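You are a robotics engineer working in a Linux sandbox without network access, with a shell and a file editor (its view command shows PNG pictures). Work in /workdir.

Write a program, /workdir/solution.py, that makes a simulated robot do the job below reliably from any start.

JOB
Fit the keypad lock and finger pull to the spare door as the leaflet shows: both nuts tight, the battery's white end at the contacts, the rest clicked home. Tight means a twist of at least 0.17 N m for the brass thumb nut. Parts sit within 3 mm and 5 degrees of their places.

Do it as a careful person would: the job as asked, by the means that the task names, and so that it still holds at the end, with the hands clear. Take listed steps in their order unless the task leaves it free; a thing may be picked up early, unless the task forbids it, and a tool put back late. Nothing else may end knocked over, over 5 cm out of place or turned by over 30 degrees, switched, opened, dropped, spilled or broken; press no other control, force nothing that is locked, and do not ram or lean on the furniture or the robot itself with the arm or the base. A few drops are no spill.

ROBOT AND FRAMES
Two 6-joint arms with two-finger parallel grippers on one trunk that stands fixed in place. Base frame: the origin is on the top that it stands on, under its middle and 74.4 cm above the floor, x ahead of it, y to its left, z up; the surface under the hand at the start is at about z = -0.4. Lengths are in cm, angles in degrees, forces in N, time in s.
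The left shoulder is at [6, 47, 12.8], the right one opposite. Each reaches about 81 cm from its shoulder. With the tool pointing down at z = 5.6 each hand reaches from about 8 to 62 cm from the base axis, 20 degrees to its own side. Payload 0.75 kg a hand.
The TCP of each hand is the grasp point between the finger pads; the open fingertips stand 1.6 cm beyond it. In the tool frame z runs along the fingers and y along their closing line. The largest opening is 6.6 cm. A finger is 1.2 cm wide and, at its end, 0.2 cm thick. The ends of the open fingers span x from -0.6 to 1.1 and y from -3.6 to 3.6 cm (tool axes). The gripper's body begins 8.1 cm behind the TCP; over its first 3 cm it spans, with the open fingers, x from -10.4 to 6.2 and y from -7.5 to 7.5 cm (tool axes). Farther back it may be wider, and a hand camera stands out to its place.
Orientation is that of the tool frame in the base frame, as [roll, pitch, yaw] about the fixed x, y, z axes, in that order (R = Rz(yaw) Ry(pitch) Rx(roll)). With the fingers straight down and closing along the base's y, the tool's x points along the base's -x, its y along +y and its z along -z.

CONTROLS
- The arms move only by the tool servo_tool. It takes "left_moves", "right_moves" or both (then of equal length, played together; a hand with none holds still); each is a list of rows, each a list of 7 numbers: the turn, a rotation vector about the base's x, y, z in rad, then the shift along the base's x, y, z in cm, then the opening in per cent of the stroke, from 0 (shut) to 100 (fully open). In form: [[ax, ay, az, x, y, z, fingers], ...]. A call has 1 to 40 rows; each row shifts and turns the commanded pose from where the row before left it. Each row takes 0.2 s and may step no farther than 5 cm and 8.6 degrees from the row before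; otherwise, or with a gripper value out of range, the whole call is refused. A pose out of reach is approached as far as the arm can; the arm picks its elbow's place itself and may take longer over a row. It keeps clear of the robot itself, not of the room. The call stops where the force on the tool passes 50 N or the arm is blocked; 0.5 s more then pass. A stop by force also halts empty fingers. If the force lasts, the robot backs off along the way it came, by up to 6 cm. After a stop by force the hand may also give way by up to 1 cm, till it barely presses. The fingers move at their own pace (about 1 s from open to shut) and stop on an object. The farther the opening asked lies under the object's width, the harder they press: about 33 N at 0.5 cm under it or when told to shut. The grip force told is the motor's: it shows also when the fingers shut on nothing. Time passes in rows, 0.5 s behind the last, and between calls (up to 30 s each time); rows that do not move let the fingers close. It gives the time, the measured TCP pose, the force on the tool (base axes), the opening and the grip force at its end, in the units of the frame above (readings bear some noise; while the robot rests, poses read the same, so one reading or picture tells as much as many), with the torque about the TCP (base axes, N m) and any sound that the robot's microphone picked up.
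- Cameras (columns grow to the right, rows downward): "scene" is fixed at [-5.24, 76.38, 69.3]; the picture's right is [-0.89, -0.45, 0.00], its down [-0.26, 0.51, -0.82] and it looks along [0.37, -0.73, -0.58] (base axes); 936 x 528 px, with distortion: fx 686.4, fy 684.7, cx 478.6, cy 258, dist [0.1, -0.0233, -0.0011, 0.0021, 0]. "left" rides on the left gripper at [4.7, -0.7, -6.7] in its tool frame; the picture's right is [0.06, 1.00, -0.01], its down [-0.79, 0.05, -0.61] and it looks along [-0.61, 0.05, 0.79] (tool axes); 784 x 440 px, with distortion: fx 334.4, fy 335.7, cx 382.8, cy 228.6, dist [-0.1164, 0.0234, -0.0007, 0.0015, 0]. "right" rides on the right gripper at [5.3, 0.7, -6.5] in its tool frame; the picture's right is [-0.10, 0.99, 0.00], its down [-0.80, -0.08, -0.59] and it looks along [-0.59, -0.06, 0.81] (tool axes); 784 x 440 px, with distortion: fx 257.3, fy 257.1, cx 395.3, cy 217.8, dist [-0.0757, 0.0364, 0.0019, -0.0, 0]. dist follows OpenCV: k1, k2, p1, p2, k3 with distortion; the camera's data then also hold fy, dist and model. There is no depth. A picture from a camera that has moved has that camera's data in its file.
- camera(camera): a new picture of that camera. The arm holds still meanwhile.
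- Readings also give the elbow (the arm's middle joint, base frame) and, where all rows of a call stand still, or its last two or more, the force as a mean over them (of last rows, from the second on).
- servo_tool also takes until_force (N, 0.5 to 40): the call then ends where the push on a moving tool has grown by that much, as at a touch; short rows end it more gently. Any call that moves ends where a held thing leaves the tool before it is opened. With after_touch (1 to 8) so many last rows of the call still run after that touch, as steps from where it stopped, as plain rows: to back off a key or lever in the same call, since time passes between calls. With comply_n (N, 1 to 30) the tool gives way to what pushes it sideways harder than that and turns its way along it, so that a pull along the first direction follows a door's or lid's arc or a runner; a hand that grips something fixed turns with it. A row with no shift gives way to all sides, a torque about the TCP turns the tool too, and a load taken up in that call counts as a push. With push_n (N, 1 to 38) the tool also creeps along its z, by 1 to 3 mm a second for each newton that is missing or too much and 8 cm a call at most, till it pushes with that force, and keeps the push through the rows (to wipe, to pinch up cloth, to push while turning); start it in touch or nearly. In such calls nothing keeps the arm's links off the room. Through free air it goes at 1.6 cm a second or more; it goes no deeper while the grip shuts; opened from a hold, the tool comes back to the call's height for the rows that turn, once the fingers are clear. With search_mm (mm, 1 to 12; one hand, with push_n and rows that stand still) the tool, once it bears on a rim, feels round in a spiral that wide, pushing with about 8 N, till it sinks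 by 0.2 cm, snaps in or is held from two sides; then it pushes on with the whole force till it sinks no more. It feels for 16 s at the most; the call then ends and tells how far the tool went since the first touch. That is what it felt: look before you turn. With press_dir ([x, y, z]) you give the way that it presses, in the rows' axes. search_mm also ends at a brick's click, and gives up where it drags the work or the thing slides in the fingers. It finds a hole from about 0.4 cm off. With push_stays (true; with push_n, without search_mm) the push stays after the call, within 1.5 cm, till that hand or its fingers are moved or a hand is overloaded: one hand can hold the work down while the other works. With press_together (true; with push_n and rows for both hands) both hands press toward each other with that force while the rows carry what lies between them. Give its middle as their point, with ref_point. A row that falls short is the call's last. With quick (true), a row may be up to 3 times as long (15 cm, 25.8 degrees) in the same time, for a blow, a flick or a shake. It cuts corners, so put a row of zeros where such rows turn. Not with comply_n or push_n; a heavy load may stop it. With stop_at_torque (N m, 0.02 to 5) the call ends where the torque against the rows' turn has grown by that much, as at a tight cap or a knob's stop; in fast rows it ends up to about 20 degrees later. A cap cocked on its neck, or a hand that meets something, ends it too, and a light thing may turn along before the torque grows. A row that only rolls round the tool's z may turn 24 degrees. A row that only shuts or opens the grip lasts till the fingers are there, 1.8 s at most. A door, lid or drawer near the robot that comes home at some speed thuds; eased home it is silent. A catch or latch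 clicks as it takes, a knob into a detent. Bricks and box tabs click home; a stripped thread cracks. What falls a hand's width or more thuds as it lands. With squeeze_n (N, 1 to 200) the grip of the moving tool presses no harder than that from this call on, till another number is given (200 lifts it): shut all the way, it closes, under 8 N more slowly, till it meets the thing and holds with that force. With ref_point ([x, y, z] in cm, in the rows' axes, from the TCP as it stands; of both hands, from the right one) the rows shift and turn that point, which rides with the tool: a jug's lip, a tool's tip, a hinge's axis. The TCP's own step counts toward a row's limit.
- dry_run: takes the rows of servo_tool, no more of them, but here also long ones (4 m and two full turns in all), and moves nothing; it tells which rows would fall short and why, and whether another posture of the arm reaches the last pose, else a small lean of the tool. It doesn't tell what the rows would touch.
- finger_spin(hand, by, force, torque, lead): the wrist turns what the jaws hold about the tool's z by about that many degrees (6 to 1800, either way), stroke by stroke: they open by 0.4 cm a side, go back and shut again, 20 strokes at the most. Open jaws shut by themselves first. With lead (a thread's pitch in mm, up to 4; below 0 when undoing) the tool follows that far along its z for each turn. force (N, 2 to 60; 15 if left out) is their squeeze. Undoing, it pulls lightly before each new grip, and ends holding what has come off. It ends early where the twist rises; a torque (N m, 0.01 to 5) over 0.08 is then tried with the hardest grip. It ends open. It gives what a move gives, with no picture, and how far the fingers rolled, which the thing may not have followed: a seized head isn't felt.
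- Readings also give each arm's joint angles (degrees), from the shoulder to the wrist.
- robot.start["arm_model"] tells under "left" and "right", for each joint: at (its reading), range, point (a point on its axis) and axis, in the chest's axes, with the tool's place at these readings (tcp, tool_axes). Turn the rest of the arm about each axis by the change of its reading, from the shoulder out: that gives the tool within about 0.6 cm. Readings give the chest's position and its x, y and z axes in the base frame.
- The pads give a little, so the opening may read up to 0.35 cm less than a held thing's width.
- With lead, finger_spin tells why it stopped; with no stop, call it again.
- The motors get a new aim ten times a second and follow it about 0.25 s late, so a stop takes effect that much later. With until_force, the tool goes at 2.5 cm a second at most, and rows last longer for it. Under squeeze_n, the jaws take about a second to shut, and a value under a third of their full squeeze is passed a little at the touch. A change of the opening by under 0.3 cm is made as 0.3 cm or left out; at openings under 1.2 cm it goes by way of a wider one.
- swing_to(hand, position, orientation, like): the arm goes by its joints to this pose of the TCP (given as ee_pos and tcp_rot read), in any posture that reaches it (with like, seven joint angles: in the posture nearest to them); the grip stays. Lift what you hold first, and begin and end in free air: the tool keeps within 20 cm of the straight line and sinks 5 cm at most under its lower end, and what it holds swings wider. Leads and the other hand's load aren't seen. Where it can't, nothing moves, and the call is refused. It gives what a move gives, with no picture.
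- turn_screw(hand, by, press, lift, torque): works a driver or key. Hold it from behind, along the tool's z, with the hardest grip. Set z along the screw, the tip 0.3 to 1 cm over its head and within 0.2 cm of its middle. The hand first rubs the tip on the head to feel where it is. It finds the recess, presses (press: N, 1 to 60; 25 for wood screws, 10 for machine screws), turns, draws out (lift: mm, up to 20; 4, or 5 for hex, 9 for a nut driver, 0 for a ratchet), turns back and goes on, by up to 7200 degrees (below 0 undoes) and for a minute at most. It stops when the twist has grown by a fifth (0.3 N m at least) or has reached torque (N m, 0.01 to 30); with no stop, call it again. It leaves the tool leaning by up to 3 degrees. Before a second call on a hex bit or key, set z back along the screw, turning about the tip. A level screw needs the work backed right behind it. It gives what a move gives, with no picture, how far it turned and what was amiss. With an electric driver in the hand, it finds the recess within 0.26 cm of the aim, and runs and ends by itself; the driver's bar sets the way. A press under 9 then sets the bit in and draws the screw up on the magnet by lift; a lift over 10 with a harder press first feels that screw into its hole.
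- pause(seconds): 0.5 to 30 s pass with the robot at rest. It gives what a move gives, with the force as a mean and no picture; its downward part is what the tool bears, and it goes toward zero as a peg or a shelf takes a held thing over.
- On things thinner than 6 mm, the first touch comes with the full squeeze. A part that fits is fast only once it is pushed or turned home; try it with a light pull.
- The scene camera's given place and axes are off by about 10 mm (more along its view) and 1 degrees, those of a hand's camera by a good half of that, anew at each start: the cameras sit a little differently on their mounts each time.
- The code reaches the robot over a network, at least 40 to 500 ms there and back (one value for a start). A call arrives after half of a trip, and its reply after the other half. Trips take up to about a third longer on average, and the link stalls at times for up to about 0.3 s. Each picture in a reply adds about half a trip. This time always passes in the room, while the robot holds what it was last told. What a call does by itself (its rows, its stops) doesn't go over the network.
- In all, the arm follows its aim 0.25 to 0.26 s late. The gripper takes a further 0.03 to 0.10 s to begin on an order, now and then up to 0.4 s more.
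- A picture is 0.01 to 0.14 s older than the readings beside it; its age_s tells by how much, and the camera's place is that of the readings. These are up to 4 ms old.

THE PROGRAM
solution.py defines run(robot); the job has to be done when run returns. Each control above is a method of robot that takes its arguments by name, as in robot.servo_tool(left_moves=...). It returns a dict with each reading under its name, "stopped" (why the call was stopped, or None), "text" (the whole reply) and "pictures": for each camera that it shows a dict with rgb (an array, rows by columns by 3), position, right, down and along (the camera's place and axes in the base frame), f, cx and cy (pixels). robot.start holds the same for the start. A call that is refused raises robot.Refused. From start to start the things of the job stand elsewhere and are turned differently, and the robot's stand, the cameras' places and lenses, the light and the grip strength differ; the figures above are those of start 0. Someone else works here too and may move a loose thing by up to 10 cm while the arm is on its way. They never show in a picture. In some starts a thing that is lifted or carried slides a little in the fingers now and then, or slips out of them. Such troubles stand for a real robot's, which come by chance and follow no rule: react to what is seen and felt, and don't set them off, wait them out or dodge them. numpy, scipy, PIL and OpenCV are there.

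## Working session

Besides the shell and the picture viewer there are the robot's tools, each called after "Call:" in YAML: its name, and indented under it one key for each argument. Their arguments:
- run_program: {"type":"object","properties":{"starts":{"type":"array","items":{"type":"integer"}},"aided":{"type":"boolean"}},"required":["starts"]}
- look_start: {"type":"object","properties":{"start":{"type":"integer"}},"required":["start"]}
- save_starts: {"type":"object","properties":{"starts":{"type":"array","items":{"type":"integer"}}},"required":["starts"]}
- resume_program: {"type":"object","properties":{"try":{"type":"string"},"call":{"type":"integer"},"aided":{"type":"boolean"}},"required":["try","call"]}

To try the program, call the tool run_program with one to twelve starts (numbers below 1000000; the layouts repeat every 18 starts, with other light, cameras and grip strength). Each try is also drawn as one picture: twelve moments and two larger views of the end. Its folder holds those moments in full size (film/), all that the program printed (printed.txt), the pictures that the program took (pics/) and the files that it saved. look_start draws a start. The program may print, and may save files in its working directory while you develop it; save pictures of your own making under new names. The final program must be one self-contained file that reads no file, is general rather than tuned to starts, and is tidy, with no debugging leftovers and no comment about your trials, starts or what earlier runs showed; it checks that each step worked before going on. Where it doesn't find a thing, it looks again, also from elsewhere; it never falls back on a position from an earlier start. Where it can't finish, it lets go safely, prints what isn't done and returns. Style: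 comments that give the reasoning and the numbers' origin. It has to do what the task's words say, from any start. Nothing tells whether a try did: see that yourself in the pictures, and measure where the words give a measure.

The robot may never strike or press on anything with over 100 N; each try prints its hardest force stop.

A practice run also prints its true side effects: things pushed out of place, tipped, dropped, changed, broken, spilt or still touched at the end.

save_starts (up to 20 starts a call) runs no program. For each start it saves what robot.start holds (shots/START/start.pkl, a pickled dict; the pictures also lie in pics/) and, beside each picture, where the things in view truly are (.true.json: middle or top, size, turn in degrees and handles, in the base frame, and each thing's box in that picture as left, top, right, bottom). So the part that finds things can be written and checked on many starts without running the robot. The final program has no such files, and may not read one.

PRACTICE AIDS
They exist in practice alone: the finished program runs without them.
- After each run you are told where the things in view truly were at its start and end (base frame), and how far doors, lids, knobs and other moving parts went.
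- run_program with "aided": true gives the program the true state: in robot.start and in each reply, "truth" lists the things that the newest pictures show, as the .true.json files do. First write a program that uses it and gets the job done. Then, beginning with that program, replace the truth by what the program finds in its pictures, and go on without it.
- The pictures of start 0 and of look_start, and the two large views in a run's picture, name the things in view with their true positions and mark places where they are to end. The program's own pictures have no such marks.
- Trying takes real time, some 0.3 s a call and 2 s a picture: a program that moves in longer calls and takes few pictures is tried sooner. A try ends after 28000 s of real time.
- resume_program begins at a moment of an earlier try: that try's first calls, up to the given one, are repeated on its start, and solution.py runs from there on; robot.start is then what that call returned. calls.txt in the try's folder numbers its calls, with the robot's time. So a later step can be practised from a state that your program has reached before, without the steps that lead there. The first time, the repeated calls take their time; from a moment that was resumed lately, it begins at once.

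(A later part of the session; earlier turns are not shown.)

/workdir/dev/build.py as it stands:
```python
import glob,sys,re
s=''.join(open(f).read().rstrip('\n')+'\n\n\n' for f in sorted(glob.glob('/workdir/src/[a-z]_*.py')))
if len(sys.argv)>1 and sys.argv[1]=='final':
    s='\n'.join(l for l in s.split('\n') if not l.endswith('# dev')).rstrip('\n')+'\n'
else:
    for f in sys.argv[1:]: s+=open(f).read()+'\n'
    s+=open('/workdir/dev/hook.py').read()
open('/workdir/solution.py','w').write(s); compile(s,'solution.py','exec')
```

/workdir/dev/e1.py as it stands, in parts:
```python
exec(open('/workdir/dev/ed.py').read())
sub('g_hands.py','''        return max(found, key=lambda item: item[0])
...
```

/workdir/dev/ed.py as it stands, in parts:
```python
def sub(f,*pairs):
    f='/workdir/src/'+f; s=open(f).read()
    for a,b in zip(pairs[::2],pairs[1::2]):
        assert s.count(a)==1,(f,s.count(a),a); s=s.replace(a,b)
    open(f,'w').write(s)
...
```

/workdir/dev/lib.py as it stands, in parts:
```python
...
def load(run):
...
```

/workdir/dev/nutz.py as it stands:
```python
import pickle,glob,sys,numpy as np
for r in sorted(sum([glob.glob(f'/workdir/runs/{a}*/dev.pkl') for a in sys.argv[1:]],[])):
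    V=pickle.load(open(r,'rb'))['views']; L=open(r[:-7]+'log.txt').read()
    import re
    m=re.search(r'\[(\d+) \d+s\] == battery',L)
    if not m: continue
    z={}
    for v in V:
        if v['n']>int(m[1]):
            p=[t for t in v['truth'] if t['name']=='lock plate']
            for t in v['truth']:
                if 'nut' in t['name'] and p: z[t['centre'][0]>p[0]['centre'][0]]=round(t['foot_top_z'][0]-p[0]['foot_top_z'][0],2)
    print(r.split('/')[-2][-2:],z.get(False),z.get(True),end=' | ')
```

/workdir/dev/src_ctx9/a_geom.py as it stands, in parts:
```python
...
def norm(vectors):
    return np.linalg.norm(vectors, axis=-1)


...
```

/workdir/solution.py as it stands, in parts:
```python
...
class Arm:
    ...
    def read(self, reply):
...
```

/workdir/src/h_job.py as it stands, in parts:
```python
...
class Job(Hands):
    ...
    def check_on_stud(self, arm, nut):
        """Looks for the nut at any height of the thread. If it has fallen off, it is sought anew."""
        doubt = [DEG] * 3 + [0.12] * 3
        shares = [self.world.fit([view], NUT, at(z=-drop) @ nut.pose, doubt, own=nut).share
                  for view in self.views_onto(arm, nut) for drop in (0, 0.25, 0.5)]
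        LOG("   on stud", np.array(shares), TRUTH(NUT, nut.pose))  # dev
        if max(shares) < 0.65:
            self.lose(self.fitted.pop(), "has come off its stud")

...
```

Call:
run_program:
  starts: [117,125,114,120]
  aided: true

```text
start 117: the program ran to its end; ended at 1458 s after 742 calls; force stops 0; side effects: lock nut1 on the floor; picture: runs/049_start117/film.png
truly, at the start (base frame, cm): lock plate middle [36.9, 7.3, 2.2], turned 155.0 degrees; blue finger pull middle [40.6, -43.1, 1.0], turned 153.0 degrees; brass thumb nut middle [58.1, 14.5, 0.7], turned -59.0 degrees; brass thumb nut middle [9.2, -26.3, 0.7], turned 114.0 degrees; green block battery middle [29.3, -29.1, 0.9], turned -30.0 degrees; keypad cover middle [27.9, 27.4, 1.5], turned -103.0 degrees; silver lock knob middle [19.2, -46.7, 1.2], turned 23.0 degrees; red master key middle [29.1, -40.3, 2.6], turned 121.0 degrees; key stand middle [29.1, -40.3, 0.9], turned -61.0 degrees
truly, at the end (base frame, cm): lock plate middle [39.0, 2.5, 6.0], turned -98.0 degrees; blue finger pull middle [37.9, -4.9, 3.3], turned 82.0 degrees; green block battery middle [29.3, -29.1, 0.9], turned -30.0 degrees; keypad cover middle [27.9, 27.4, 1.5], turned -103.0 degrees; silver lock knob middle [19.2, -46.7, 1.2], turned 23.0 degrees; red master key middle [29.1, -40.3, 2.6], turned 121.0 degrees; key stand middle [29.1, -40.3, 0.9], turned -61.0 degrees
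Trying again: the thumb nut has come off its stud.
Trying again: the thumb nut is no longer where it was.
Stopping: the thumb nut was not found.
Not done: near nut, far nut, battery, keypad cover, knob, key, key stand back in its place.

start 125: the program ran to its end; ended at 2552 s after 1512 calls; force stops 0; side effects: none; picture: runs/049_start125/film.png
truly, at the start (base frame, cm): lock plate middle [20.5, 22.0, 2.2], turned -84.0 degrees; blue finger pull middle [49.2, -24.0, 1.0], turned 83.0 degrees; brass thumb nut middle [28.1, -29.1, 0.7], turned 39.0 degrees; brass thumb nut middle [21.4, -27.1, 0.7], turned -126.0 degrees; green block battery middle [33.3, 18.7, 0.9], turned -1.0 degrees; keypad cover middle [15.8, 35.2, 1.5], turned -63.0 degrees; silver lock knob middle [32.8, -25.0, 1.2], turned 148.0 degrees; red master key middle [41.8, -42.1, 2.6], turned 110.0 degrees; keypad lock leaflet middle [59.5, 28.0, 13.0], turned -75.0 degrees; key stand middle [41.8, -42.1, 0.9], turned -70.0 degrees
truly, at the end (base frame, cm): lock plate middle [31.2, 9.5, 6.0], turned -76.0 degrees; blue finger pull middle [32.9, 2.2, 3.3], turned 104.0 degrees; keypad cover middle [31.2, 9.5, 5.6], turned -76.0 degrees; silver lock knob middle [27.9, 8.7, 8.4], turned 104.0 degrees; red master key middle [27.9, 8.7, 10.6], turned 104.0 degrees; key stand middle [41.9, -42.1, 0.9], turned -70.0 degrees; keypad lock leaflet middle [59.5, 28.0, 13.0], turned -75.0 degrees
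Trying again: the thumb nut has come off its stud.
Trying again: the thumb nut has come off its stud.
The lock and the pull are fitted.

start 114: the program ran to its end; ended at 1652 s after 977 calls; force stops 0; side effects: none; picture: runs/049_start114/film.png
truly, at the start (base frame, cm): lock plate middle [35.5, 7.6, 1.5], turned 130.0 degrees; blue finger pull middle [35.5, -50.4, 0.3], turned -7.0 degrees; brass thumb nut middle [4.6, -18.4, 0.0], turned 93.0 degrees; brass thumb nut middle [15.5, -29.5, 0.0], turned 38.0 degrees; green block battery middle [55.1, 12.1, 0.2], turned 16.0 degrees; keypad cover middle [40.5, 27.6, 0.9], turned 26.0 degrees; silver lock knob middle [20.0, -45.3, 0.6], turned -48.0 degrees; red master key middle [28.8, -40.3, 2.0], turned 90.0 degrees; key stand middle [28.8, -40.3, 0.2], turned -90.0 degrees; keypad lock leaflet middle [67.8, -2.3, 12.8], turned -100.0 degrees
truly, at the end (base frame, cm): lock plate middle [37.1, 0.7, 5.3], turned -98.0 degrees; blue finger pull middle [35.9, -6.7, 2.6], turned -98.0 degrees; keypad cover middle [37.1, 0.7, 5.0], turned -98.0 degrees; silver lock knob middle [33.7, 1.2, 7.8], turned 84.0 degrees; red master key middle [33.7, 1.1, 9.9], turned -96.0 degrees; key stand middle [28.2, -40.4, 0.2], turned -90.0 degrees
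A catch has let go.
Trying again: the right arm cannot reach [34.  2. 13.].
The lock and the pull are fitted.

start 120: the program ran to its end; ended at 2529 s after 1484 calls; force stops 0; side effects: none; picture: runs/049_start120/film.png
truly, at the start (base frame, cm): lock plate middle [33.6, 28.5, 1.4], turned 11.0 degrees; blue finger pull middle [51.1, -24.3, 0.2], turned 56.0 degrees; brass thumb nut middle [9.7, -13.9, -0.1], turned 50.0 degrees; brass thumb nut middle [35.7, -26.8, -0.1], turned 147.0 degrees; green block battery middle [33.9, -16.7, 0.1], turned -23.0 degrees; keypad cover middle [40.5, 51.6, 0.7], turned -62.0 degrees; silver lock knob middle [45.8, 32.6, 0.4], turned 163.0 degrees; red master key middle [23.4, -32.1, 1.8], turned 132.0 degrees; keypad lock leaflet middle [65.5, 16.6, 13.4], turned -87.0 degrees; key stand middle [23.4, -32.1, 0.1], turned -48.0 degrees
truly, at the end (base frame, cm): lock plate middle [36.1, 17.7, 5.2], turned -85.0 degrees; blue finger pull middle [36.7, 10.2, 2.5], turned -85.0 degrees; keypad cover middle [36.1, 17.7, 4.8], turned -85.0 degrees; silver lock knob middle [32.7, 17.4, 7.7], turned 95.0 degrees; red master key middle [32.7, 17.4, 9.8], turned 94.0 degrees; key stand middle [23.3, -32.0, 0.1], turned -47.0 degrees
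Trying again: the thumb nut is not under the hand.
Trying again: the thumb nut has come off its stud.
Trying again: the thumb nut is not under the hand.
Trying again: the fingers did not get round the thumb nut.
Trying again: the fingers did not get round the thumb nut.
Trying again: the fingers did not get round the thumb nut.
Trying again: the thumb nut is not under the hand.
Trying again: the thumb nut is not under the hand.
Trying again: the thumb nut has come off its stud.
The lock and the pull are fitted.
```

```bash
cd /workdir; for s in 117 125 114 120; do echo "#### $s"; grep -h "NUTOFF\|on stud\|FALSE\|found" runs/049_start$s/log.txt | sed 's/  */ /g; s/\b0\././g' | cut -c1-130 | head -12; done; python dev/nutz.py 049; echo; grep -n -B8 -A14 "pop" runs/049_start114/log.txt | grep -v "weak\|settle\|grip" | sed 's/^[0-9]*.//; s/  */ /g; s/\b0\././g' | cut -c1-150 | head -30
```

```text
#### 117
[275 485s] NUTOFF [-.9 .05 . ]
[316 551s] on stud [.23 .29 .26 .25 .22 .17] truth-est [26.09 10.81 -5.05] yaw .0 tilt 0
[525 994s] found [34.2 -5.05 4.36] truth-est [23.9 19.55 -4.36] yaw .0 tilt 0
[738 1443s] !!!! stop the thumb nut was not found
#### 125
[264 420s] NUTOFF [-.23 .87 . ]
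[305 499s] on stud [.14 .12 .35 .32 .3 .32] truth-est [-.65 .87 -.79] yaw -.0 tilt 90
[320 519s] found [24.51 8.04 5.8 ] truth-est [-.31 .76 -1.6 ] yaw -.0 tilt 90
[370 599s] found [22.51 1.07 3.68] truth-est [-.11 .13 .12] yaw -.0 tilt 0
[579 984s] on stud [.93 .91 .93 .99 .99 .99] truth-est [-.08 .09 -.12] yaw -.0 tilt 0
[668 1119s] NUTOFF [ .15 -.89 . ]
[712 1191s] on stud [.3 .35 .32 .06 .14 .17] truth-est [ 2.45 2.47 -1.8 ] yaw -.0 tilt 90
[889 1535s] found [39.77 13.01 4.99] truth-est [ .43 .39 -1.59] yaw -.0 tilt 90
[939 1620s] found [21.42 1.17 3.71] truth-est [-.12 .13 .09] yaw .0 tilt 0
[1146 2007s] on stud [.9 .93 .9 .86 .9 .9 ] truth-est [-.12 .14 -.19] yaw .0 tilt 0
#### 114
[253 416s] NUTOFF [.5 .75 . ]
[402 708s] on stud [.83 .84 .84 .75 .81 .75] truth-est [-.06 -.25 -.15] yaw -.0 tilt 0
[458 799s] NUTOFF [ .68 -.59 . ]
[648 1135s] on stud [.72 .78 .79 .78 .83 .82] truth-est [-.08 -.4 -.25] yaw .0 tilt 0
#### 120
[317 537s] NUTOFF [ .7 -.57 . ]
[358 602s] on stud [.28 .29 .29 .12 .3 .29] truth-est [ 1.15 -3.58 -1.84] yaw .0 tilt 90
[385 647s] found [31.22 12.96 4.18] truth-est [ .08 .44 -1.58] yaw .0 tilt 90
[560 923s] found [26.13 .37 2.99] truth-est [-.53 .13 .01] yaw -.0 tilt 0
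[754 1299s] on stud [.86 .87 .86 .91 .9 .9 ] truth-est [-.73 .17 -.31] yaw -.0 tilt 0
[840 1435s] NUTOFF [.85 .28 . ]
[880 1499s] on stud [.22 .23 .23 .22 .16 .14] truth-est [ .65 1.61 -.82] yaw -.0 tilt 90
[895 1519s] found [44.34 18.4 5.21] truth-est [-.34 1. -1.51] yaw .0 tilt 90
[941 1605s] found [26.14 -.66 3.01] truth-est [-.44 .16 -.01] yaw .0 tilt 0
[1138 1996s] on stud [.93 .91 .93 .77 .77 .8 ] truth-est [-.67 .48 -.31] yaw -.0 tilt 0
14 1.0 1.0 | 20 1.0 1.0 | 25 1.0 1.0 | 
[833 1420s] above [.03 .06] [.09 .03 1.67] r[-.4 .1 -.2] [.45 2.26 2.05]
[843 1430s] down [-.06 -.01 .16] r[-.8 .3 .3] [ 1.2 5.21 10.17] truth-est [-.1 -.17 -.04] yaw .3 tilt 1
[848 1438s] > servo_tool {} heard: snap
[848 1438s] pushed [ .23 4.91 29.96] True
[849 1440s] > servo_tool {} heard: pop
[861 1454s] seated knob 1.00 [ .02 -. .11 .02] truth-est [-.07 -.25 .02] yaw .3 tilt 0
[873 1483s] > servo_tool {} heard: snap
[873 1483s] pushed [-1.72 .43 25.44] True
[883 1494s] seated knob 1.00 [.04 .01 .08 .03] truth-est [-.1 -.15 -.06] yaw -.2 tilt 0
[883 1494s] == key
[884 1494s] fetch key right True [ 29.2 -40.17 .05] [. .15 3.68] r[ . . 90.]
[890 1505s] again key [(54, 1.0), (54, 1.0), (24, .44)]
[895 1512s] hover 54 1.00 [ .02 -.02 -.02] r[-.1 -. -.6]
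[898 1517s] hover 54 1.00 [ .01 -.02 -. ] r[-.1 -.1 .1]
[901 1521s] at grasp [ .05 -.04 . ] r[ . -.2 .3] [-.1 .3 2.6] truth-est [-.41 -.14 -.02] yaw -.2 tilt 0
```

```bash
cd /workdir; cat > /tmp/e.py <<'EOF'
exec(open('/workdir/dev/ed.py').read())
sub('h_job.py','if max(shares) < 0.65:','if max(shares) < 0.6:  # a bare stud gives about 0.3, a nut on it 0.9')
EOF
python /tmp/e.py; python dev/build.py final; awk 'length>105' solution.py; grep -n "LOG\|TRUTH\|# dev\|open(\|_D\." solution.py; python -c "import solution"; python -m pyflakes solution.py 2>&1 | head; wc -l solution.py; cp solution.py dev/final_b.py; sed -n 1,40p solution.py
```

```text
python3.13: No module named pyflakes
2289 solution.py
"""Fits the keypad lock and the finger pull to the spare door.

The leaflet's order is: finger pull, lock plate, two thumb nuts, battery, keypad cover, knob, key.

Each part is found by fitting a model of its edges to the hand cameras' pictures. The same fits tell
how far the soft arms are from where their motors read them, which brings a held part to within a
millimetre of its seat. The rest is done by feel: a part is lowered lightly until it passes the
seat's mouth, pressed until its catch is heard, and then measured where it sits. A part that slips,
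falls or is moved is sought again, set upright if need be, and fitted anew.

Lengths are in cm, forces in N and angles in rad, unless a line says otherwise.
"""

import re
from contextlib import suppress
from functools import lru_cache, partial
from itertools import accumulate, cycle, product
from typing import NamedTuple

import cv2
import numpy as np
from scipy.linalg import block_diag
from scipy.ndimage import gaussian_filter1d
from scipy.spatial.transform import Rotation

# ------------------------------------------------------------------------------------------
# Poses: 4 x 4 matrices in cm. A small change of pose is a twist (turn in rad, shift in cm).
# ------------------------------------------------------------------------------------------

DEG = np.pi / 180
UP = np.array([0.0, 0.0, 1.0])


def rot(vector):
    return cv2.Rodrigues(np.asarray(vector, float))[0]


def rotvec(matrix):
    return Rotation.from_matrix(matrix).as_rotvec()
```

Call:
run_program:
  starts: [127,128,129,130,131,132,133,134,135,136,137,138]

```text
start 127: the program ran to its end; ended at 2098 s after 1075 calls; force stops 2, the hardest at 55 N; side effects: none; picture: runs/050_start127/film.png
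truly, at the start (base frame, cm): lock plate middle [37.4, 15.1, 1.5], turned 105.0 degrees; blue finger pull middle [53.2, -31.8, 0.3], turned -78.0 degrees; brass thumb nut middle [9.6, -24.1, 0.0], turned 8.0 degrees; brass thumb nut middle [28.8, -26.9, 0.0], turned 20.0 degrees; green block battery middle [39.2, 26.5, 0.2], turned -137.0 degrees; keypad cover middle [8.2, 29.9, 0.9], turned 130.0 degrees; silver lock knob middle [14.4, -26.9, 0.6], turned -179.0 degrees; red master key middle [22.3, -43.3, 2.0], turned 77.0 degrees; keypad lock leaflet middle [66.3, 22.7, 13.6], turned -91.0 degrees; key stand middle [22.3, -43.3, 0.2], turned -103.0 degrees
truly, at the end (base frame, cm): lock plate middle [36.4, 7.1, 5.3], turned -92.0 degrees; blue finger pull middle [36.3, -0.4, 2.7], turned -91.0 degrees; keypad cover middle [36.4, 7.1, 5.0], turned -92.0 degrees; silver lock knob middle [33.0, 7.3, 7.8], turned -91.0 degrees; red master key middle [33.0, 7.2, 9.9], turned 90.0 degrees; key stand middle [22.5, -43.4, 0.2], turned -103.0 degrees
Trying again: the left hand is held down.
The lock and the pull are fitted.

start 128: the program ran to its end; ended at 394 s after 150 calls; force stops 0; side effects: none; picture: runs/050_start128/film.png
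truly, at the start (base frame, cm): lock plate middle [34.3, 3.2, 1.7], turned -45.0 degrees; blue finger pull middle [38.6, -36.8, 0.5], turned -64.0 degrees; brass thumb nut middle [6.8, -15.1, 0.2], turned -98.0 degrees; brass thumb nut middle [10.3, -22.0, 0.2], turned 147.0 degrees; green block battery middle [22.0, -36.9, 0.4], turned 81.0 degrees; keypad cover middle [36.5, 23.8, 1.1], turned -47.0 degrees; silver lock knob middle [52.6, 23.1, 0.8], turned 144.0 degrees; red master key middle [12.1, -34.8, 2.2], turned 63.0 degrees; keypad lock leaflet middle [64.9, 5.2, 13.2], turned -107.0 degrees; key stand middle [12.1, -34.8, 0.4], turned -117.0 degrees
truly, at the end (base frame, cm): lock plate middle [34.3, 3.2, 1.7], turned -45.0 degrees; blue finger pull middle [38.6, -36.8, 0.5], turned -64.0 degrees; brass thumb nut middle [6.8, -15.1, 0.2], turned -98.0 degrees; brass thumb nut middle [10.3, -22.0, 0.2], turned 147.0 degrees; green block battery middle [22.0, -36.9, 0.4], turned 81.0 degrees; keypad cover middle [36.5, 23.8, 1.1], turned -47.0 degrees; silver lock knob middle [52.6, 23.1, 0.8], turned 144.0 degrees; red master key middle [12.1, -34.8, 2.2], turned 63.0 degrees; key stand middle [12.1, -34.8, 0.4], turned -117.0 degrees
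Stopping: the lock plate was not found.
Not done: finger pull, lock plate, near nut, far nut, battery, keypad cover, knob, key, key stand back in its place.

start 129: the program ran to its end; ended at 1906 s after 1076 calls; force stops 0; side effects: none; picture: runs/050_start129/film.png
truly, at the start (base frame, cm): lock plate middle [30.3, 18.4, 1.4], turned -112.0 degrees; blue finger pull middle [36.1, -23.2, 0.2], turned 36.0 degrees; brass thumb nut middle [38.4, 29.9, -0.1], turned 31.0 degrees; brass thumb nut middle [20.6, -29.5, -0.1], turned -79.0 degrees; green block battery middle [12.3, -27.8, 0.1], turned 99.0 degrees; keypad cover middle [20.9, 30.9, 0.7], turned -100.0 degrees; silver lock knob middle [27.4, -23.2, 0.4], turned 105.0 degrees; red master key middle [22.5, -39.5, 1.8], turned 85.0 degrees; keypad lock leaflet middle [61.6, 16.9, 12.2], turned -88.0 degrees; key stand middle [22.5, -39.5, 0.1], turned -95.0 degrees
truly, at the end (base frame, cm): lock plate middle [32.1, 12.0, 5.2], turned -90.0 degrees; blue finger pull middle [32.0, 4.6, 2.5], turned -90.0 degrees; keypad cover middle [32.1, 12.0, 4.8], turned -90.0 degrees; silver lock knob middle [28.7, 12.1, 7.7], turned 90.0 degrees; red master key middle [28.8, 12.1, 9.8], turned 90.0 degrees; key stand middle [22.5, -39.3, 0.1], turned -95.0 degrees; keypad lock leaflet middle [61.6, 16.9, 12.2], turned -88.0 degrees
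Trying again: the keypad cover is not under the hand.
Trying again: the key stand has slipped.
The lock and the pull are fitted.

start 130: the program ran to its end; ended at 1851 s after 988 calls; force stops 0; side effects: none; picture: runs/050_start130/film.png
truly, at the start (base frame, cm): lock plate middle [3.3, 30.0, 1.3], turned 71.0 degrees; blue finger pull middle [33.8, -32.7, 0.1], turned -142.0 degrees; brass thumb nut middle [16.9, -26.1, -0.2], turned -14.0 degrees; brass thumb nut middle [33.4, -18.4, -0.2], turned -9.0 degrees; green block battery middle [42.5, 33.7, -0.1], turned -15.0 degrees; keypad cover middle [31.3, 49.0, 0.6], turned 30.0 degrees; silver lock knob middle [12.1, -12.8, 0.3], turned -113.0 degrees; red master key middle [20.8, -31.8, 1.7], turned 97.0 degrees; keypad lock leaflet middle [60.2, 32.0, 11.8], turned -87.0 degrees; key stand middle [20.8, -31.8, 0.0], turned -83.0 degrees
truly, at the end (base frame, cm): lock plate middle [30.0, 14.6, 5.1], turned -85.0 degrees; blue finger pull middle [30.9, 7.1, 2.4], turned 96.0 degrees; keypad cover middle [30.0, 14.6, 4.7], turned -84.0 degrees; silver lock knob middle [26.7, 14.2, 7.5], turned -84.0 degrees; red master key middle [26.6, 14.2, 9.6], turned 96.0 degrees; key stand middle [20.2, -31.9, 0.0], turned -83.0 degrees; keypad lock leaflet middle [60.2, 32.0, 11.8], turned -87.0 degrees
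Trying again: the finger pull is not under the hand.
The lock and the pull are fitted.

start 131: the program ran to its end; ended at 2041 s after 1047 calls; force stops 0; side effects: none; picture: runs/050_start131/film.png
truly, at the start (base frame, cm): lock plate middle [30.2, 33.4, 1.4], turned -141.0 degrees; blue finger pull middle [48.2, -17.2, 0.2], turned -115.0 degrees; brass thumb nut middle [17.9, -18.0, -0.1], turned 38.0 degrees; brass thumb nut middle [16.9, -8.5, -0.1], turned -40.0 degrees; green block battery middle [46.6, 35.1, 0.1], turned 117.0 degrees; keypad cover middle [30.0, 50.5, 0.8], turned 80.0 degrees; silver lock knob middle [37.5, -32.7, 0.5], turned -139.0 degrees; red master key middle [31.4, -27.0, 1.9], turned 102.0 degrees; key stand middle [31.4, -27.0, 0.1], turned -78.0 degrees; keypad lock leaflet middle [64.3, 29.7, 13.3], turned -85.0 degrees
truly, at the end (base frame, cm): lock plate middle [36.5, 18.3, 5.2], turned -85.0 degrees; blue finger pull middle [37.0, 10.9, 2.5], turned 95.0 degrees; keypad cover middle [36.5, 18.3, 4.9], turned -85.0 degrees; silver lock knob middle [33.1, 18.1, 7.7], turned -86.0 degrees; red master key middle [33.1, 18.1, 9.8], turned 93.0 degrees; key stand middle [31.6, -26.8, 0.1], turned -78.0 degrees; keypad lock leaflet middle [64.3, 29.7, 13.3], turned -85.0 degrees
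Trying again: the battery is not under the hand.
The lock and the pull are fitted.

start 132: the program ran to its end; ended at 1535 s after 935 calls; force stops 0; side effects: none; picture: runs/050_start132/film.png
truly, at the start (base frame, cm): lock plate middle [35.5, 7.6, 1.5], turned 130.0 degrees; blue finger pull middle [35.5, -50.4, 0.3], turned -7.0 degrees; brass thumb nut middle [4.6, -18.4, 0.0], turned 93.0 degrees; brass thumb nut middle [15.5, -29.5, 0.0], turned 38.0 degrees; green block battery middle [55.1, 12.1, 0.2], turned 16.0 degrees; keypad cover middle [40.5, 27.6, 0.9], turned 26.0 degrees; silver lock knob middle [20.0, -45.3, 0.6], turned -48.0 degrees; red master key middle [28.8, -40.3, 2.0], turned 90.0 degrees; key stand middle [28.8, -40.3, 0.2], turned -90.0 degrees; keypad lock leaflet middle [67.8, -2.3, 12.8], turned -100.0 degrees
truly, at the end (base frame, cm): lock plate middle [37.1, 0.7, 5.3], turned -98.0 degrees; blue finger pull middle [35.9, -6.7, 2.6], turned 82.0 degrees; keypad cover middle [37.1, 0.7, 5.0], turned -98.0 degrees; silver lock knob middle [33.7, 1.2, 7.8], turned 82.0 degrees; red master key middle [33.7, 1.2, 9.9], turned 82.0 degrees; key stand middle [28.2, -40.4, 0.2], turned -90.0 degrees
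Trying again: the battery is not under the hand.
A catch has let go.
The lock and the pull are fitted.

start 133: the program ran to its end; ended at 1532 s after 896 calls; force stops 1, the hardest at 50 N; side effects: none; picture: runs/050_start133/film.png
truly, at the start (base frame, cm): lock plate middle [38.8, 14.2, 2.2], turned 41.0 degrees; blue finger pull middle [33.0, -32.0, 1.0], turned -144.0 degrees; brass thumb nut middle [4.6, -19.3, 0.7], turned -79.0 degrees; brass thumb nut middle [14.9, -33.7, 0.7], turned 77.0 degrees; green block battery middle [25.8, -41.9, 0.9], turned -27.0 degrees; keypad cover middle [33.3, 36.1, 1.6], turned -39.0 degrees; silver lock knob middle [46.3, 30.9, 1.3], turned 122.0 degrees; red master key middle [41.8, -43.0, 2.7], turned 92.0 degrees; key stand middle [41.8, -43.0, 0.9], turned -88.0 degrees; keypad lock leaflet middle [65.1, 17.3, 13.2], turned -90.0 degrees
truly, at the end (base frame, cm): lock plate middle [35.9, 3.2, 6.0], turned -92.0 degrees; blue finger pull middle [35.5, -4.4, 3.3], turned -92.0 degrees; keypad cover middle [35.9, 3.2, 5.7], turned -92.0 degrees; silver lock knob middle [32.5, 3.3, 8.5], turned 87.0 degrees; red master key middle [32.6, 3.3, 10.6], turned 87.0 degrees; key stand middle [41.1, -43.0, 0.9], turned -88.0 degrees
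Trying again: the right arm cannot reach [43.  2.  8.].
Trying again: the right arm cannot reach [43.  2.  8.].
Trying again: the battery is not under the hand.
The lock and the pull are fitted.

start 134: the program ran to its end; ended at 2288 s after 1078 calls; force stops 0; side effects: none; picture: runs/050_start134/film.png
truly, at the start (base frame, cm): lock plate middle [39.3, 25.0, 2.2], turned -101.0 degrees; blue finger pull middle [32.2, -25.1, 1.0], turned -91.0 degrees; brass thumb nut middle [14.0, -25.9, 0.7], turned 22.0 degrees; green block battery middle [11.7, -15.0, 0.8], turned 0.0 degrees; keypad cover middle [19.9, 30.3, 1.5], turned -35.0 degrees; silver lock knob middle [51.0, 33.6, 1.2], turned 10.0 degrees; red master key middle [32.5, -40.7, 2.6], turned 91.0 degrees; key stand middle [32.5, -40.7, 0.9], turned -94.0 degrees; keypad lock leaflet middle [70.5, 13.5, 13.6], turned -97.0 degrees
truly, at the end (base frame, cm): lock plate middle [37.7, 8.8, 6.0], turned -97.0 degrees; blue finger pull middle [36.8, 1.3, 3.3], turned 83.0 degrees; keypad cover middle [37.7, 8.8, 5.6], turned -97.0 degrees; silver lock knob middle [34.4, 9.2, 8.4], turned -97.0 degrees; red master key middle [34.4, 9.2, 10.5], turned 83.0 degrees; key stand middle [32.6, -40.7, 0.9], turned -94.0 degrees
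The lock and the pull are fitted.

start 135: the program ran to its end; ended at 1750 s after 956 calls; force stops 1, the hardest at 50 N; side effects: none; picture: runs/050_start135/film.png
truly, at the start (base frame, cm): lock plate middle [36.9, 7.3, 2.2], turned 155.0 degrees; blue finger pull middle [40.6, -43.1, 1.0], turned 153.0 degrees; brass thumb nut middle [58.1, 14.5, 0.7], turned -59.0 degrees; brass thumb nut middle [9.2, -26.3, 0.7], turned 114.0 degrees; green block battery middle [29.3, -29.1, 0.9], turned -30.0 degrees; keypad cover middle [27.9, 27.4, 1.5], turned -103.0 degrees; silver lock knob middle [19.2, -46.7, 1.2], turned 23.0 degrees; red master key middle [29.1, -40.3, 2.6], turned 121.0 degrees; key stand middle [29.1, -40.3, 0.9], turned -61.0 degrees
truly, at the end (base frame, cm): lock plate middle [39.1, 2.6, 6.0], turned -97.0 degrees; blue finger pull middle [37.9, -4.9, 3.3], turned 82.0 degrees; keypad cover middle [39.1, 2.6, 5.6], turned -97.0 degrees; silver lock knob middle [35.7, 3.0, 8.5], turned 83.0 degrees; red master key middle [35.7, 3.0, 10.6], turned -97.0 degrees; key stand middle [28.5, -40.6, 0.9], turned -61.0 degrees
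Trying again: the battery has slipped.
The lock and the pull are fitted.

start 136: the program ran to its end; ended at 1729 s after 916 calls; force stops 0; side effects: none; picture: runs/050_start136/film.png
truly, at the start (base frame, cm): lock plate middle [27.5, 20.3, 1.5], turned -132.0 degrees; blue finger pull middle [39.8, -27.7, 0.3], turned 129.0 degrees; brass thumb nut middle [15.1, -14.8, 0.0], turned 157.0 degrees; brass thumb nut middle [27.2, -29.5, 0.0], turned -110.0 degrees; green block battery middle [42.1, 18.5, 0.2], turned 0.0 degrees; keypad cover middle [24.7, 33.6, 0.8], turned 79.0 degrees; silver lock knob middle [16.2, -0.2, 0.5], turned 119.0 degrees; red master key middle [34.1, -38.6, 1.9], turned 107.0 degrees; keypad lock leaflet middle [62.2, 19.4, 12.5], turned -72.0 degrees; key stand middle [34.1, -38.6, 0.2], turned -73.0 degrees
truly, at the end (base frame, cm): lock plate middle [36.8, 8.3, 5.3], turned -87.0 degrees; blue finger pull middle [37.0, 0.7, 2.6], turned 93.0 degrees; keypad cover middle [36.8, 8.3, 4.9], turned -87.0 degrees; silver lock knob middle [33.4, 8.2, 7.8], turned 93.0 degrees; red master key middle [33.4, 8.2, 9.9], turned 94.0 degrees; key stand middle [34.5, -38.5, 0.2], turned -73.0 degrees; keypad lock leaflet middle [62.2, 19.4, 12.5], turned -72.0 degrees
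Trying again: the thumb nut is not under the hand.
A catch has let go.
The lock and the pull are fitted.

start 137: the program ran to its end; ended at 1564 s after 964 calls; force stops 0; side effects: none; picture: runs/050_start137/film.png
truly, at the start (base frame, cm): lock plate middle [27.4, 23.8, 1.9], turned -117.0 degrees; blue finger pull middle [30.9, -26.3, 0.7], turned -53.0 degrees; brass thumb nut middle [21.8, -34.9, 0.4], turned -30.0 degrees; brass thumb nut middle [16.8, -36.7, 0.4], turned 158.0 degrees; green block battery middle [47.9, 22.1, 0.6], turned 99.0 degrees; keypad cover middle [42.6, 31.4, 1.3], turned -105.0 degrees; silver lock knob middle [10.3, -17.2, 1.0], turned -107.0 degrees; red master key middle [35.3, -39.4, 2.4], turned 109.0 degrees; key stand middle [35.3, -39.4, 0.6], turned -65.0 degrees
truly, at the end (base frame, cm): lock plate middle [37.1, 8.2, 5.7], turned -89.0 degrees; blue finger pull middle [37.0, 0.7, 3.0], turned -89.0 degrees; keypad cover middle [37.1, 8.2, 5.4], turned -89.0 degrees; silver lock knob middle [33.7, 8.2, 8.2], turned -90.0 degrees; red master key middle [33.7, 8.2, 10.3], turned 91.0 degrees; key stand middle [35.4, -39.3, 0.6], turned -65.0 degrees
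The lock and the pull are fitted.

start 138: the program ran to its end; ended at 1656 s after 1022 calls; force stops 0; side effects: none; picture: runs/050_start138/film.png
truly, at the start (base frame, cm): lock plate middle [33.6, 28.5, 1.4], turned 11.0 degrees; blue finger pull middle [51.1, -24.3, 0.2], turned 56.0 degrees; brass thumb nut middle [9.7, -13.9, -0.1], turned 50.0 degrees; brass thumb nut middle [35.7, -26.8, -0.1], turned 147.0 degrees; green block battery middle [33.9, -16.7, 0.1], turned -23.0 degrees; keypad cover middle [40.5, 51.6, 0.7], turned -62.0 degrees; silver lock knob middle [45.8, 32.6, 0.4], turned 163.0 degrees; red master key middle [23.4, -32.1, 1.8], turned 132.0 degrees; keypad lock leaflet middle [65.5, 16.6, 13.4], turned -87.0 degrees; key stand middle [23.4, -32.1, 0.1], turned -48.0 degrees
truly, at the end (base frame, cm): lock plate middle [36.1, 17.8, 5.2], turned -85.0 degrees; blue finger pull middle [36.7, 10.2, 2.5], turned -85.0 degrees; keypad cover middle [36.1, 17.8, 4.8], turned -85.0 degrees; silver lock knob middle [32.7, 17.5, 7.7], turned 95.0 degrees; red master key middle [32.7, 17.5, 9.8], turned 95.0 degrees; key stand middle [23.2, -31.9, 0.1], turned -48.0 degrees
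The lock and the pull are fitted.
```

```bash
cd /workdir; cat runs/050_start129/pics/$(ls runs/050_start129/pics | grep json | tail -1) | head -c 500; echo; cat > dev/under.py <<'EOF'
# the last open-handed look at the fitted battery, for each start of a run
import cv2,sys,glob,json,numpy as np
run=sys.argv[1]; P=eval(sys.argv[2]); L=[]
for s,(x,y,z,t) in P.items():
    fs=sorted(glob.glob(f'/workdir/runs/{run}_start{s}/pics/*.png'),key=lambda f:int(f.split('/')[-1].split('_')[0]))
    a=np.radians(t+90); d=np.array([np.cos(a),np.sin(a),0]); c=np.array([x,y,z-0.5]); cand=[]
    for f in fs:
        if 'scene' in f: continue
        j=json.load(open(f[:-3]+'json')); R=np.array([j['right'],j['down'],j['along']]); 
        p=(np.array([c-7.5*d,c+2*d,c+7.5*d])-j['position'])@R.T
        if p[:,2].min()<3 or np.linalg.norm(p[1])>26: continue
        uv=p[:,:2]/p[:,2:]*j['f']+[j['cx'],j['cy']]
        if uv.min()<0 or uv[:,0].max()>784 or uv[:,1].max()>440: continue
        im=cv2.imread(f); u,v=uv[1].astype(int); w=im[max(v-25,0):v+25,max(u-25,0):u+25].astype(int)
        g=((w[...,1]>w[...,2]*1.4)&(w[...,1]>w[...,0]*1.1)&(w[...,1]>35)).sum()
        if g>250: cand.append((np.linalg.norm(p[1]),f,uv))
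    _,f,uv=max(cand[-3:],key=lambda c:c[0]); im=cv2.imread(f); m=(uv[0]+uv[2])/2; e=uv[2]-uv[0]
    M=cv2.getRotationMatrix2D(tuple(m),np.degrees(np.arctan2(e[1],e[0])),330/np.linalg.norm(e)); M[:,2]+=np.array([215,90])-m
    o=cv2.warpAffine(im,M,(430,180),flags=cv2.INTER_CUBIC); cv2.putText(o,str(s),(2,18),0,.6,(0,255,255),2); L.append(o)
while len(L)%3: L.append(L[0]*0)
cv2.imwrite('/workdir/dev/m.jpg',np.vstack([np.hstack(L[i:i+3]) for i in range(0,len(L),3)]))
EOF
python dev/under.py 050 "{127:(36.4,7.1,5.3,-92),129:(32.1,12,5.2,-90),130:(30,14.6,5.1,-85),131:(36.5,18.3,5.2,-85),132:(37.1,.7,5.3,-98),133:(35.9,3.2,6,-92),134:(37.7,8.8,6,-97),135:(39.1,2.6,6,-97),136:(36.8,8.3,5.3,-87),137:(37.1,8.2,5.7,-89),138:(36.1,17.8,5.2,-85)}"
```

```text
{"position": [17.6, 6.06, 16.35], "right": [0.9998, 0.0134, -0.0152], "down": [0.02, -0.777, 0.6292], "along": [-0.0034, -0.6294, -0.7772], "f": 285.7, "cx": 386.7, "cy": 209.1, "fy": 286.4, "dist": [-0.1167, 0.0295, -0.0019, -0.0027, 0], "model": "radial", "age_s": 0.038}
```

View /workdir/dev/m.jpg

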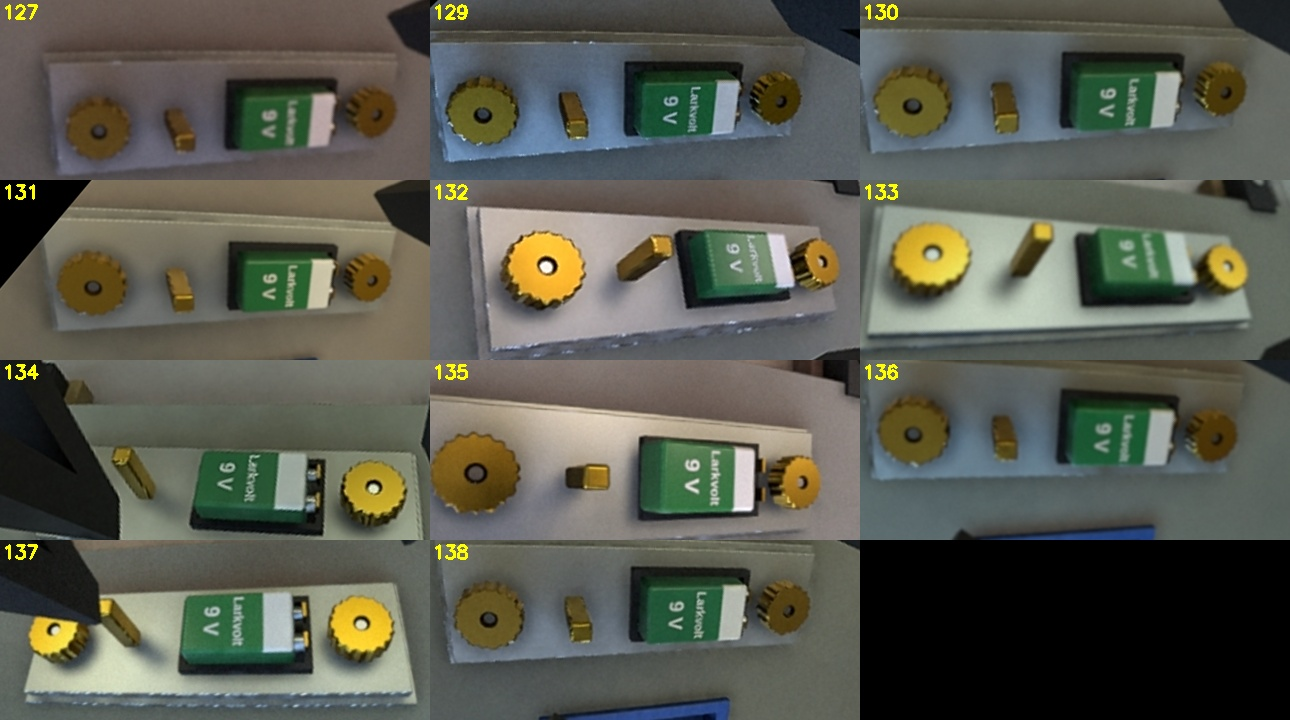

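View /workdir/runs/050_start127/film.png

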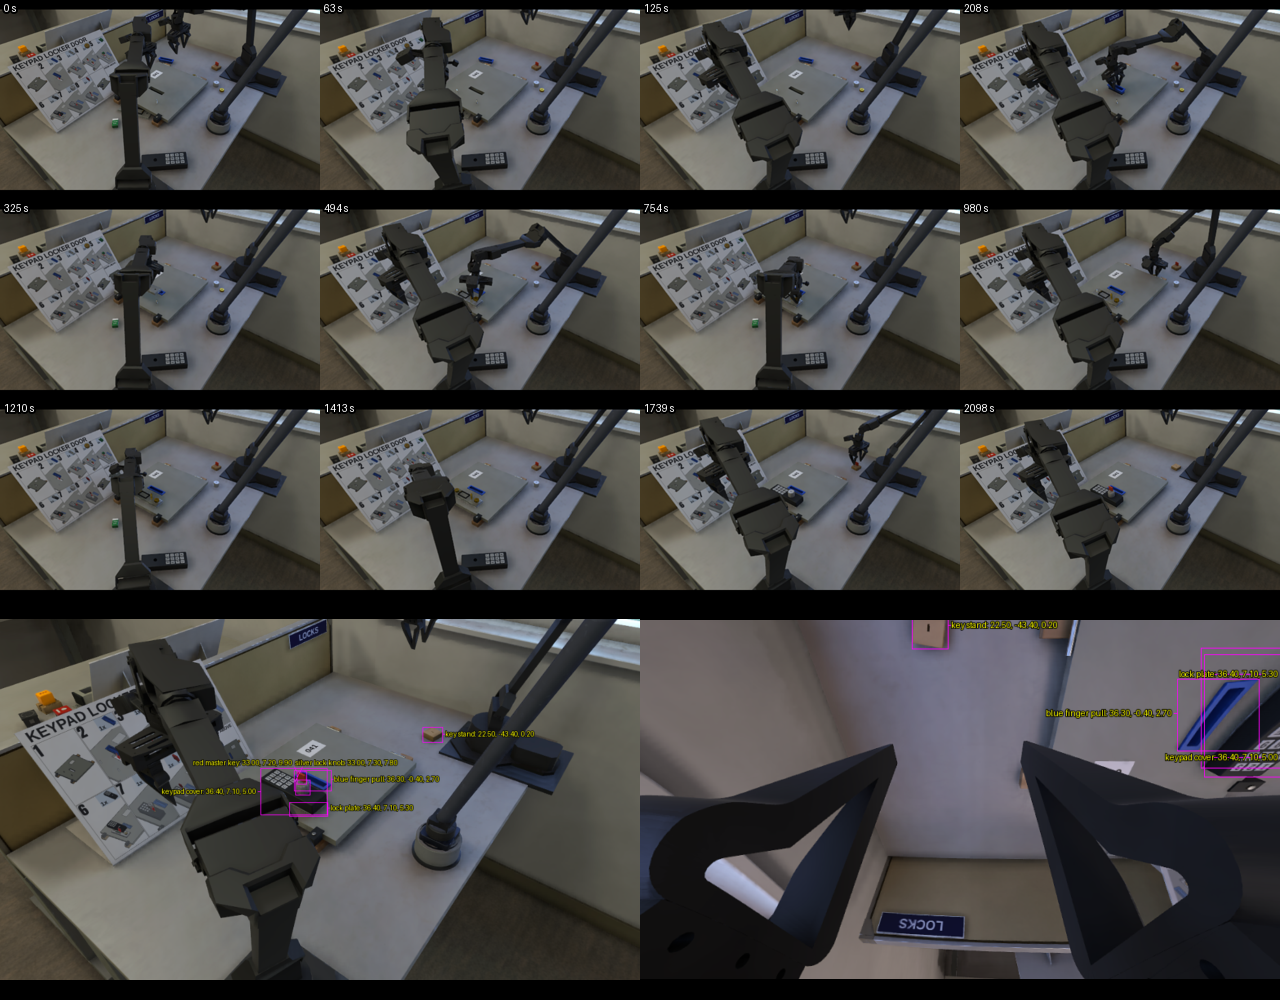

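View /workdir/runs/050_start128/film.png

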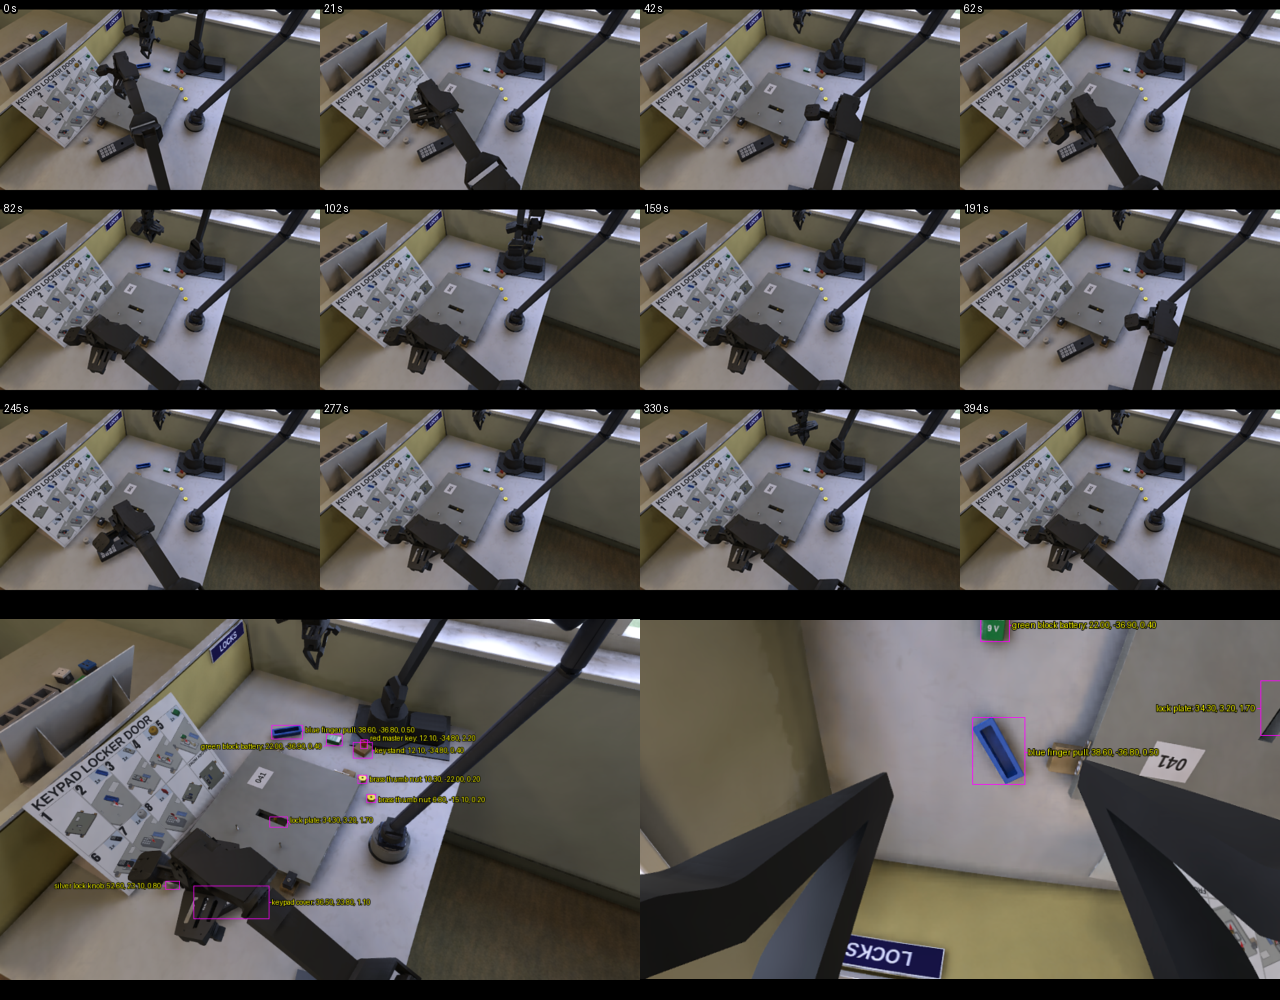

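```bash
cd /workdir; python - <<'EOF'
import glob,json
fs=sorted(glob.glob('runs/050_start127/pics/*left.json'),key=lambda f:int(f.split('/')[-1].split('_')[0]))
print(' '.join(f"{f.split('/')[-1].split('_')[0]}:{[round(v) for v in json.load(open(f))['position']]}".replace(' ','') for f in fs[8:45]))
EOF
```

```text
040:[21,26,36] 158:[28,-1,17] 162:[29,6,21] 167:[37,26,23] 173:[39,20,12] 181:[39,20,10] 190:[34,2,18] 195:[33,2,17] 214:[33,2,14] 224:[37,-1,19] 228:[30,0,20] 573:[19,8,19] 579:[20,4,14] 585:[20,4,12] 592:[39,9,17] 595:[39,10,14] 603:[39,10,13] 611:[37,12,19] 615:[42,17,22] 760:[33,32,18] 764:[35,29,10] 768:[35,29,10] 774:[35,29,8] 781:[33,6,16] 787:[33,6,14] 793:[33,6,14] 802:[33,6,13] 810:[30,6,20] 814:[31,13,23] 820:[0,22,23] 825:[5,26,11] 831:[5,26,9] 838:[41,7,16] 845:[41,8,15] 850:[41,8,15] 858:[41,8,13] 869:[44,8,22]
```

```bash
cd /workdir; python dev/build.py
```

```text
(no output)
```

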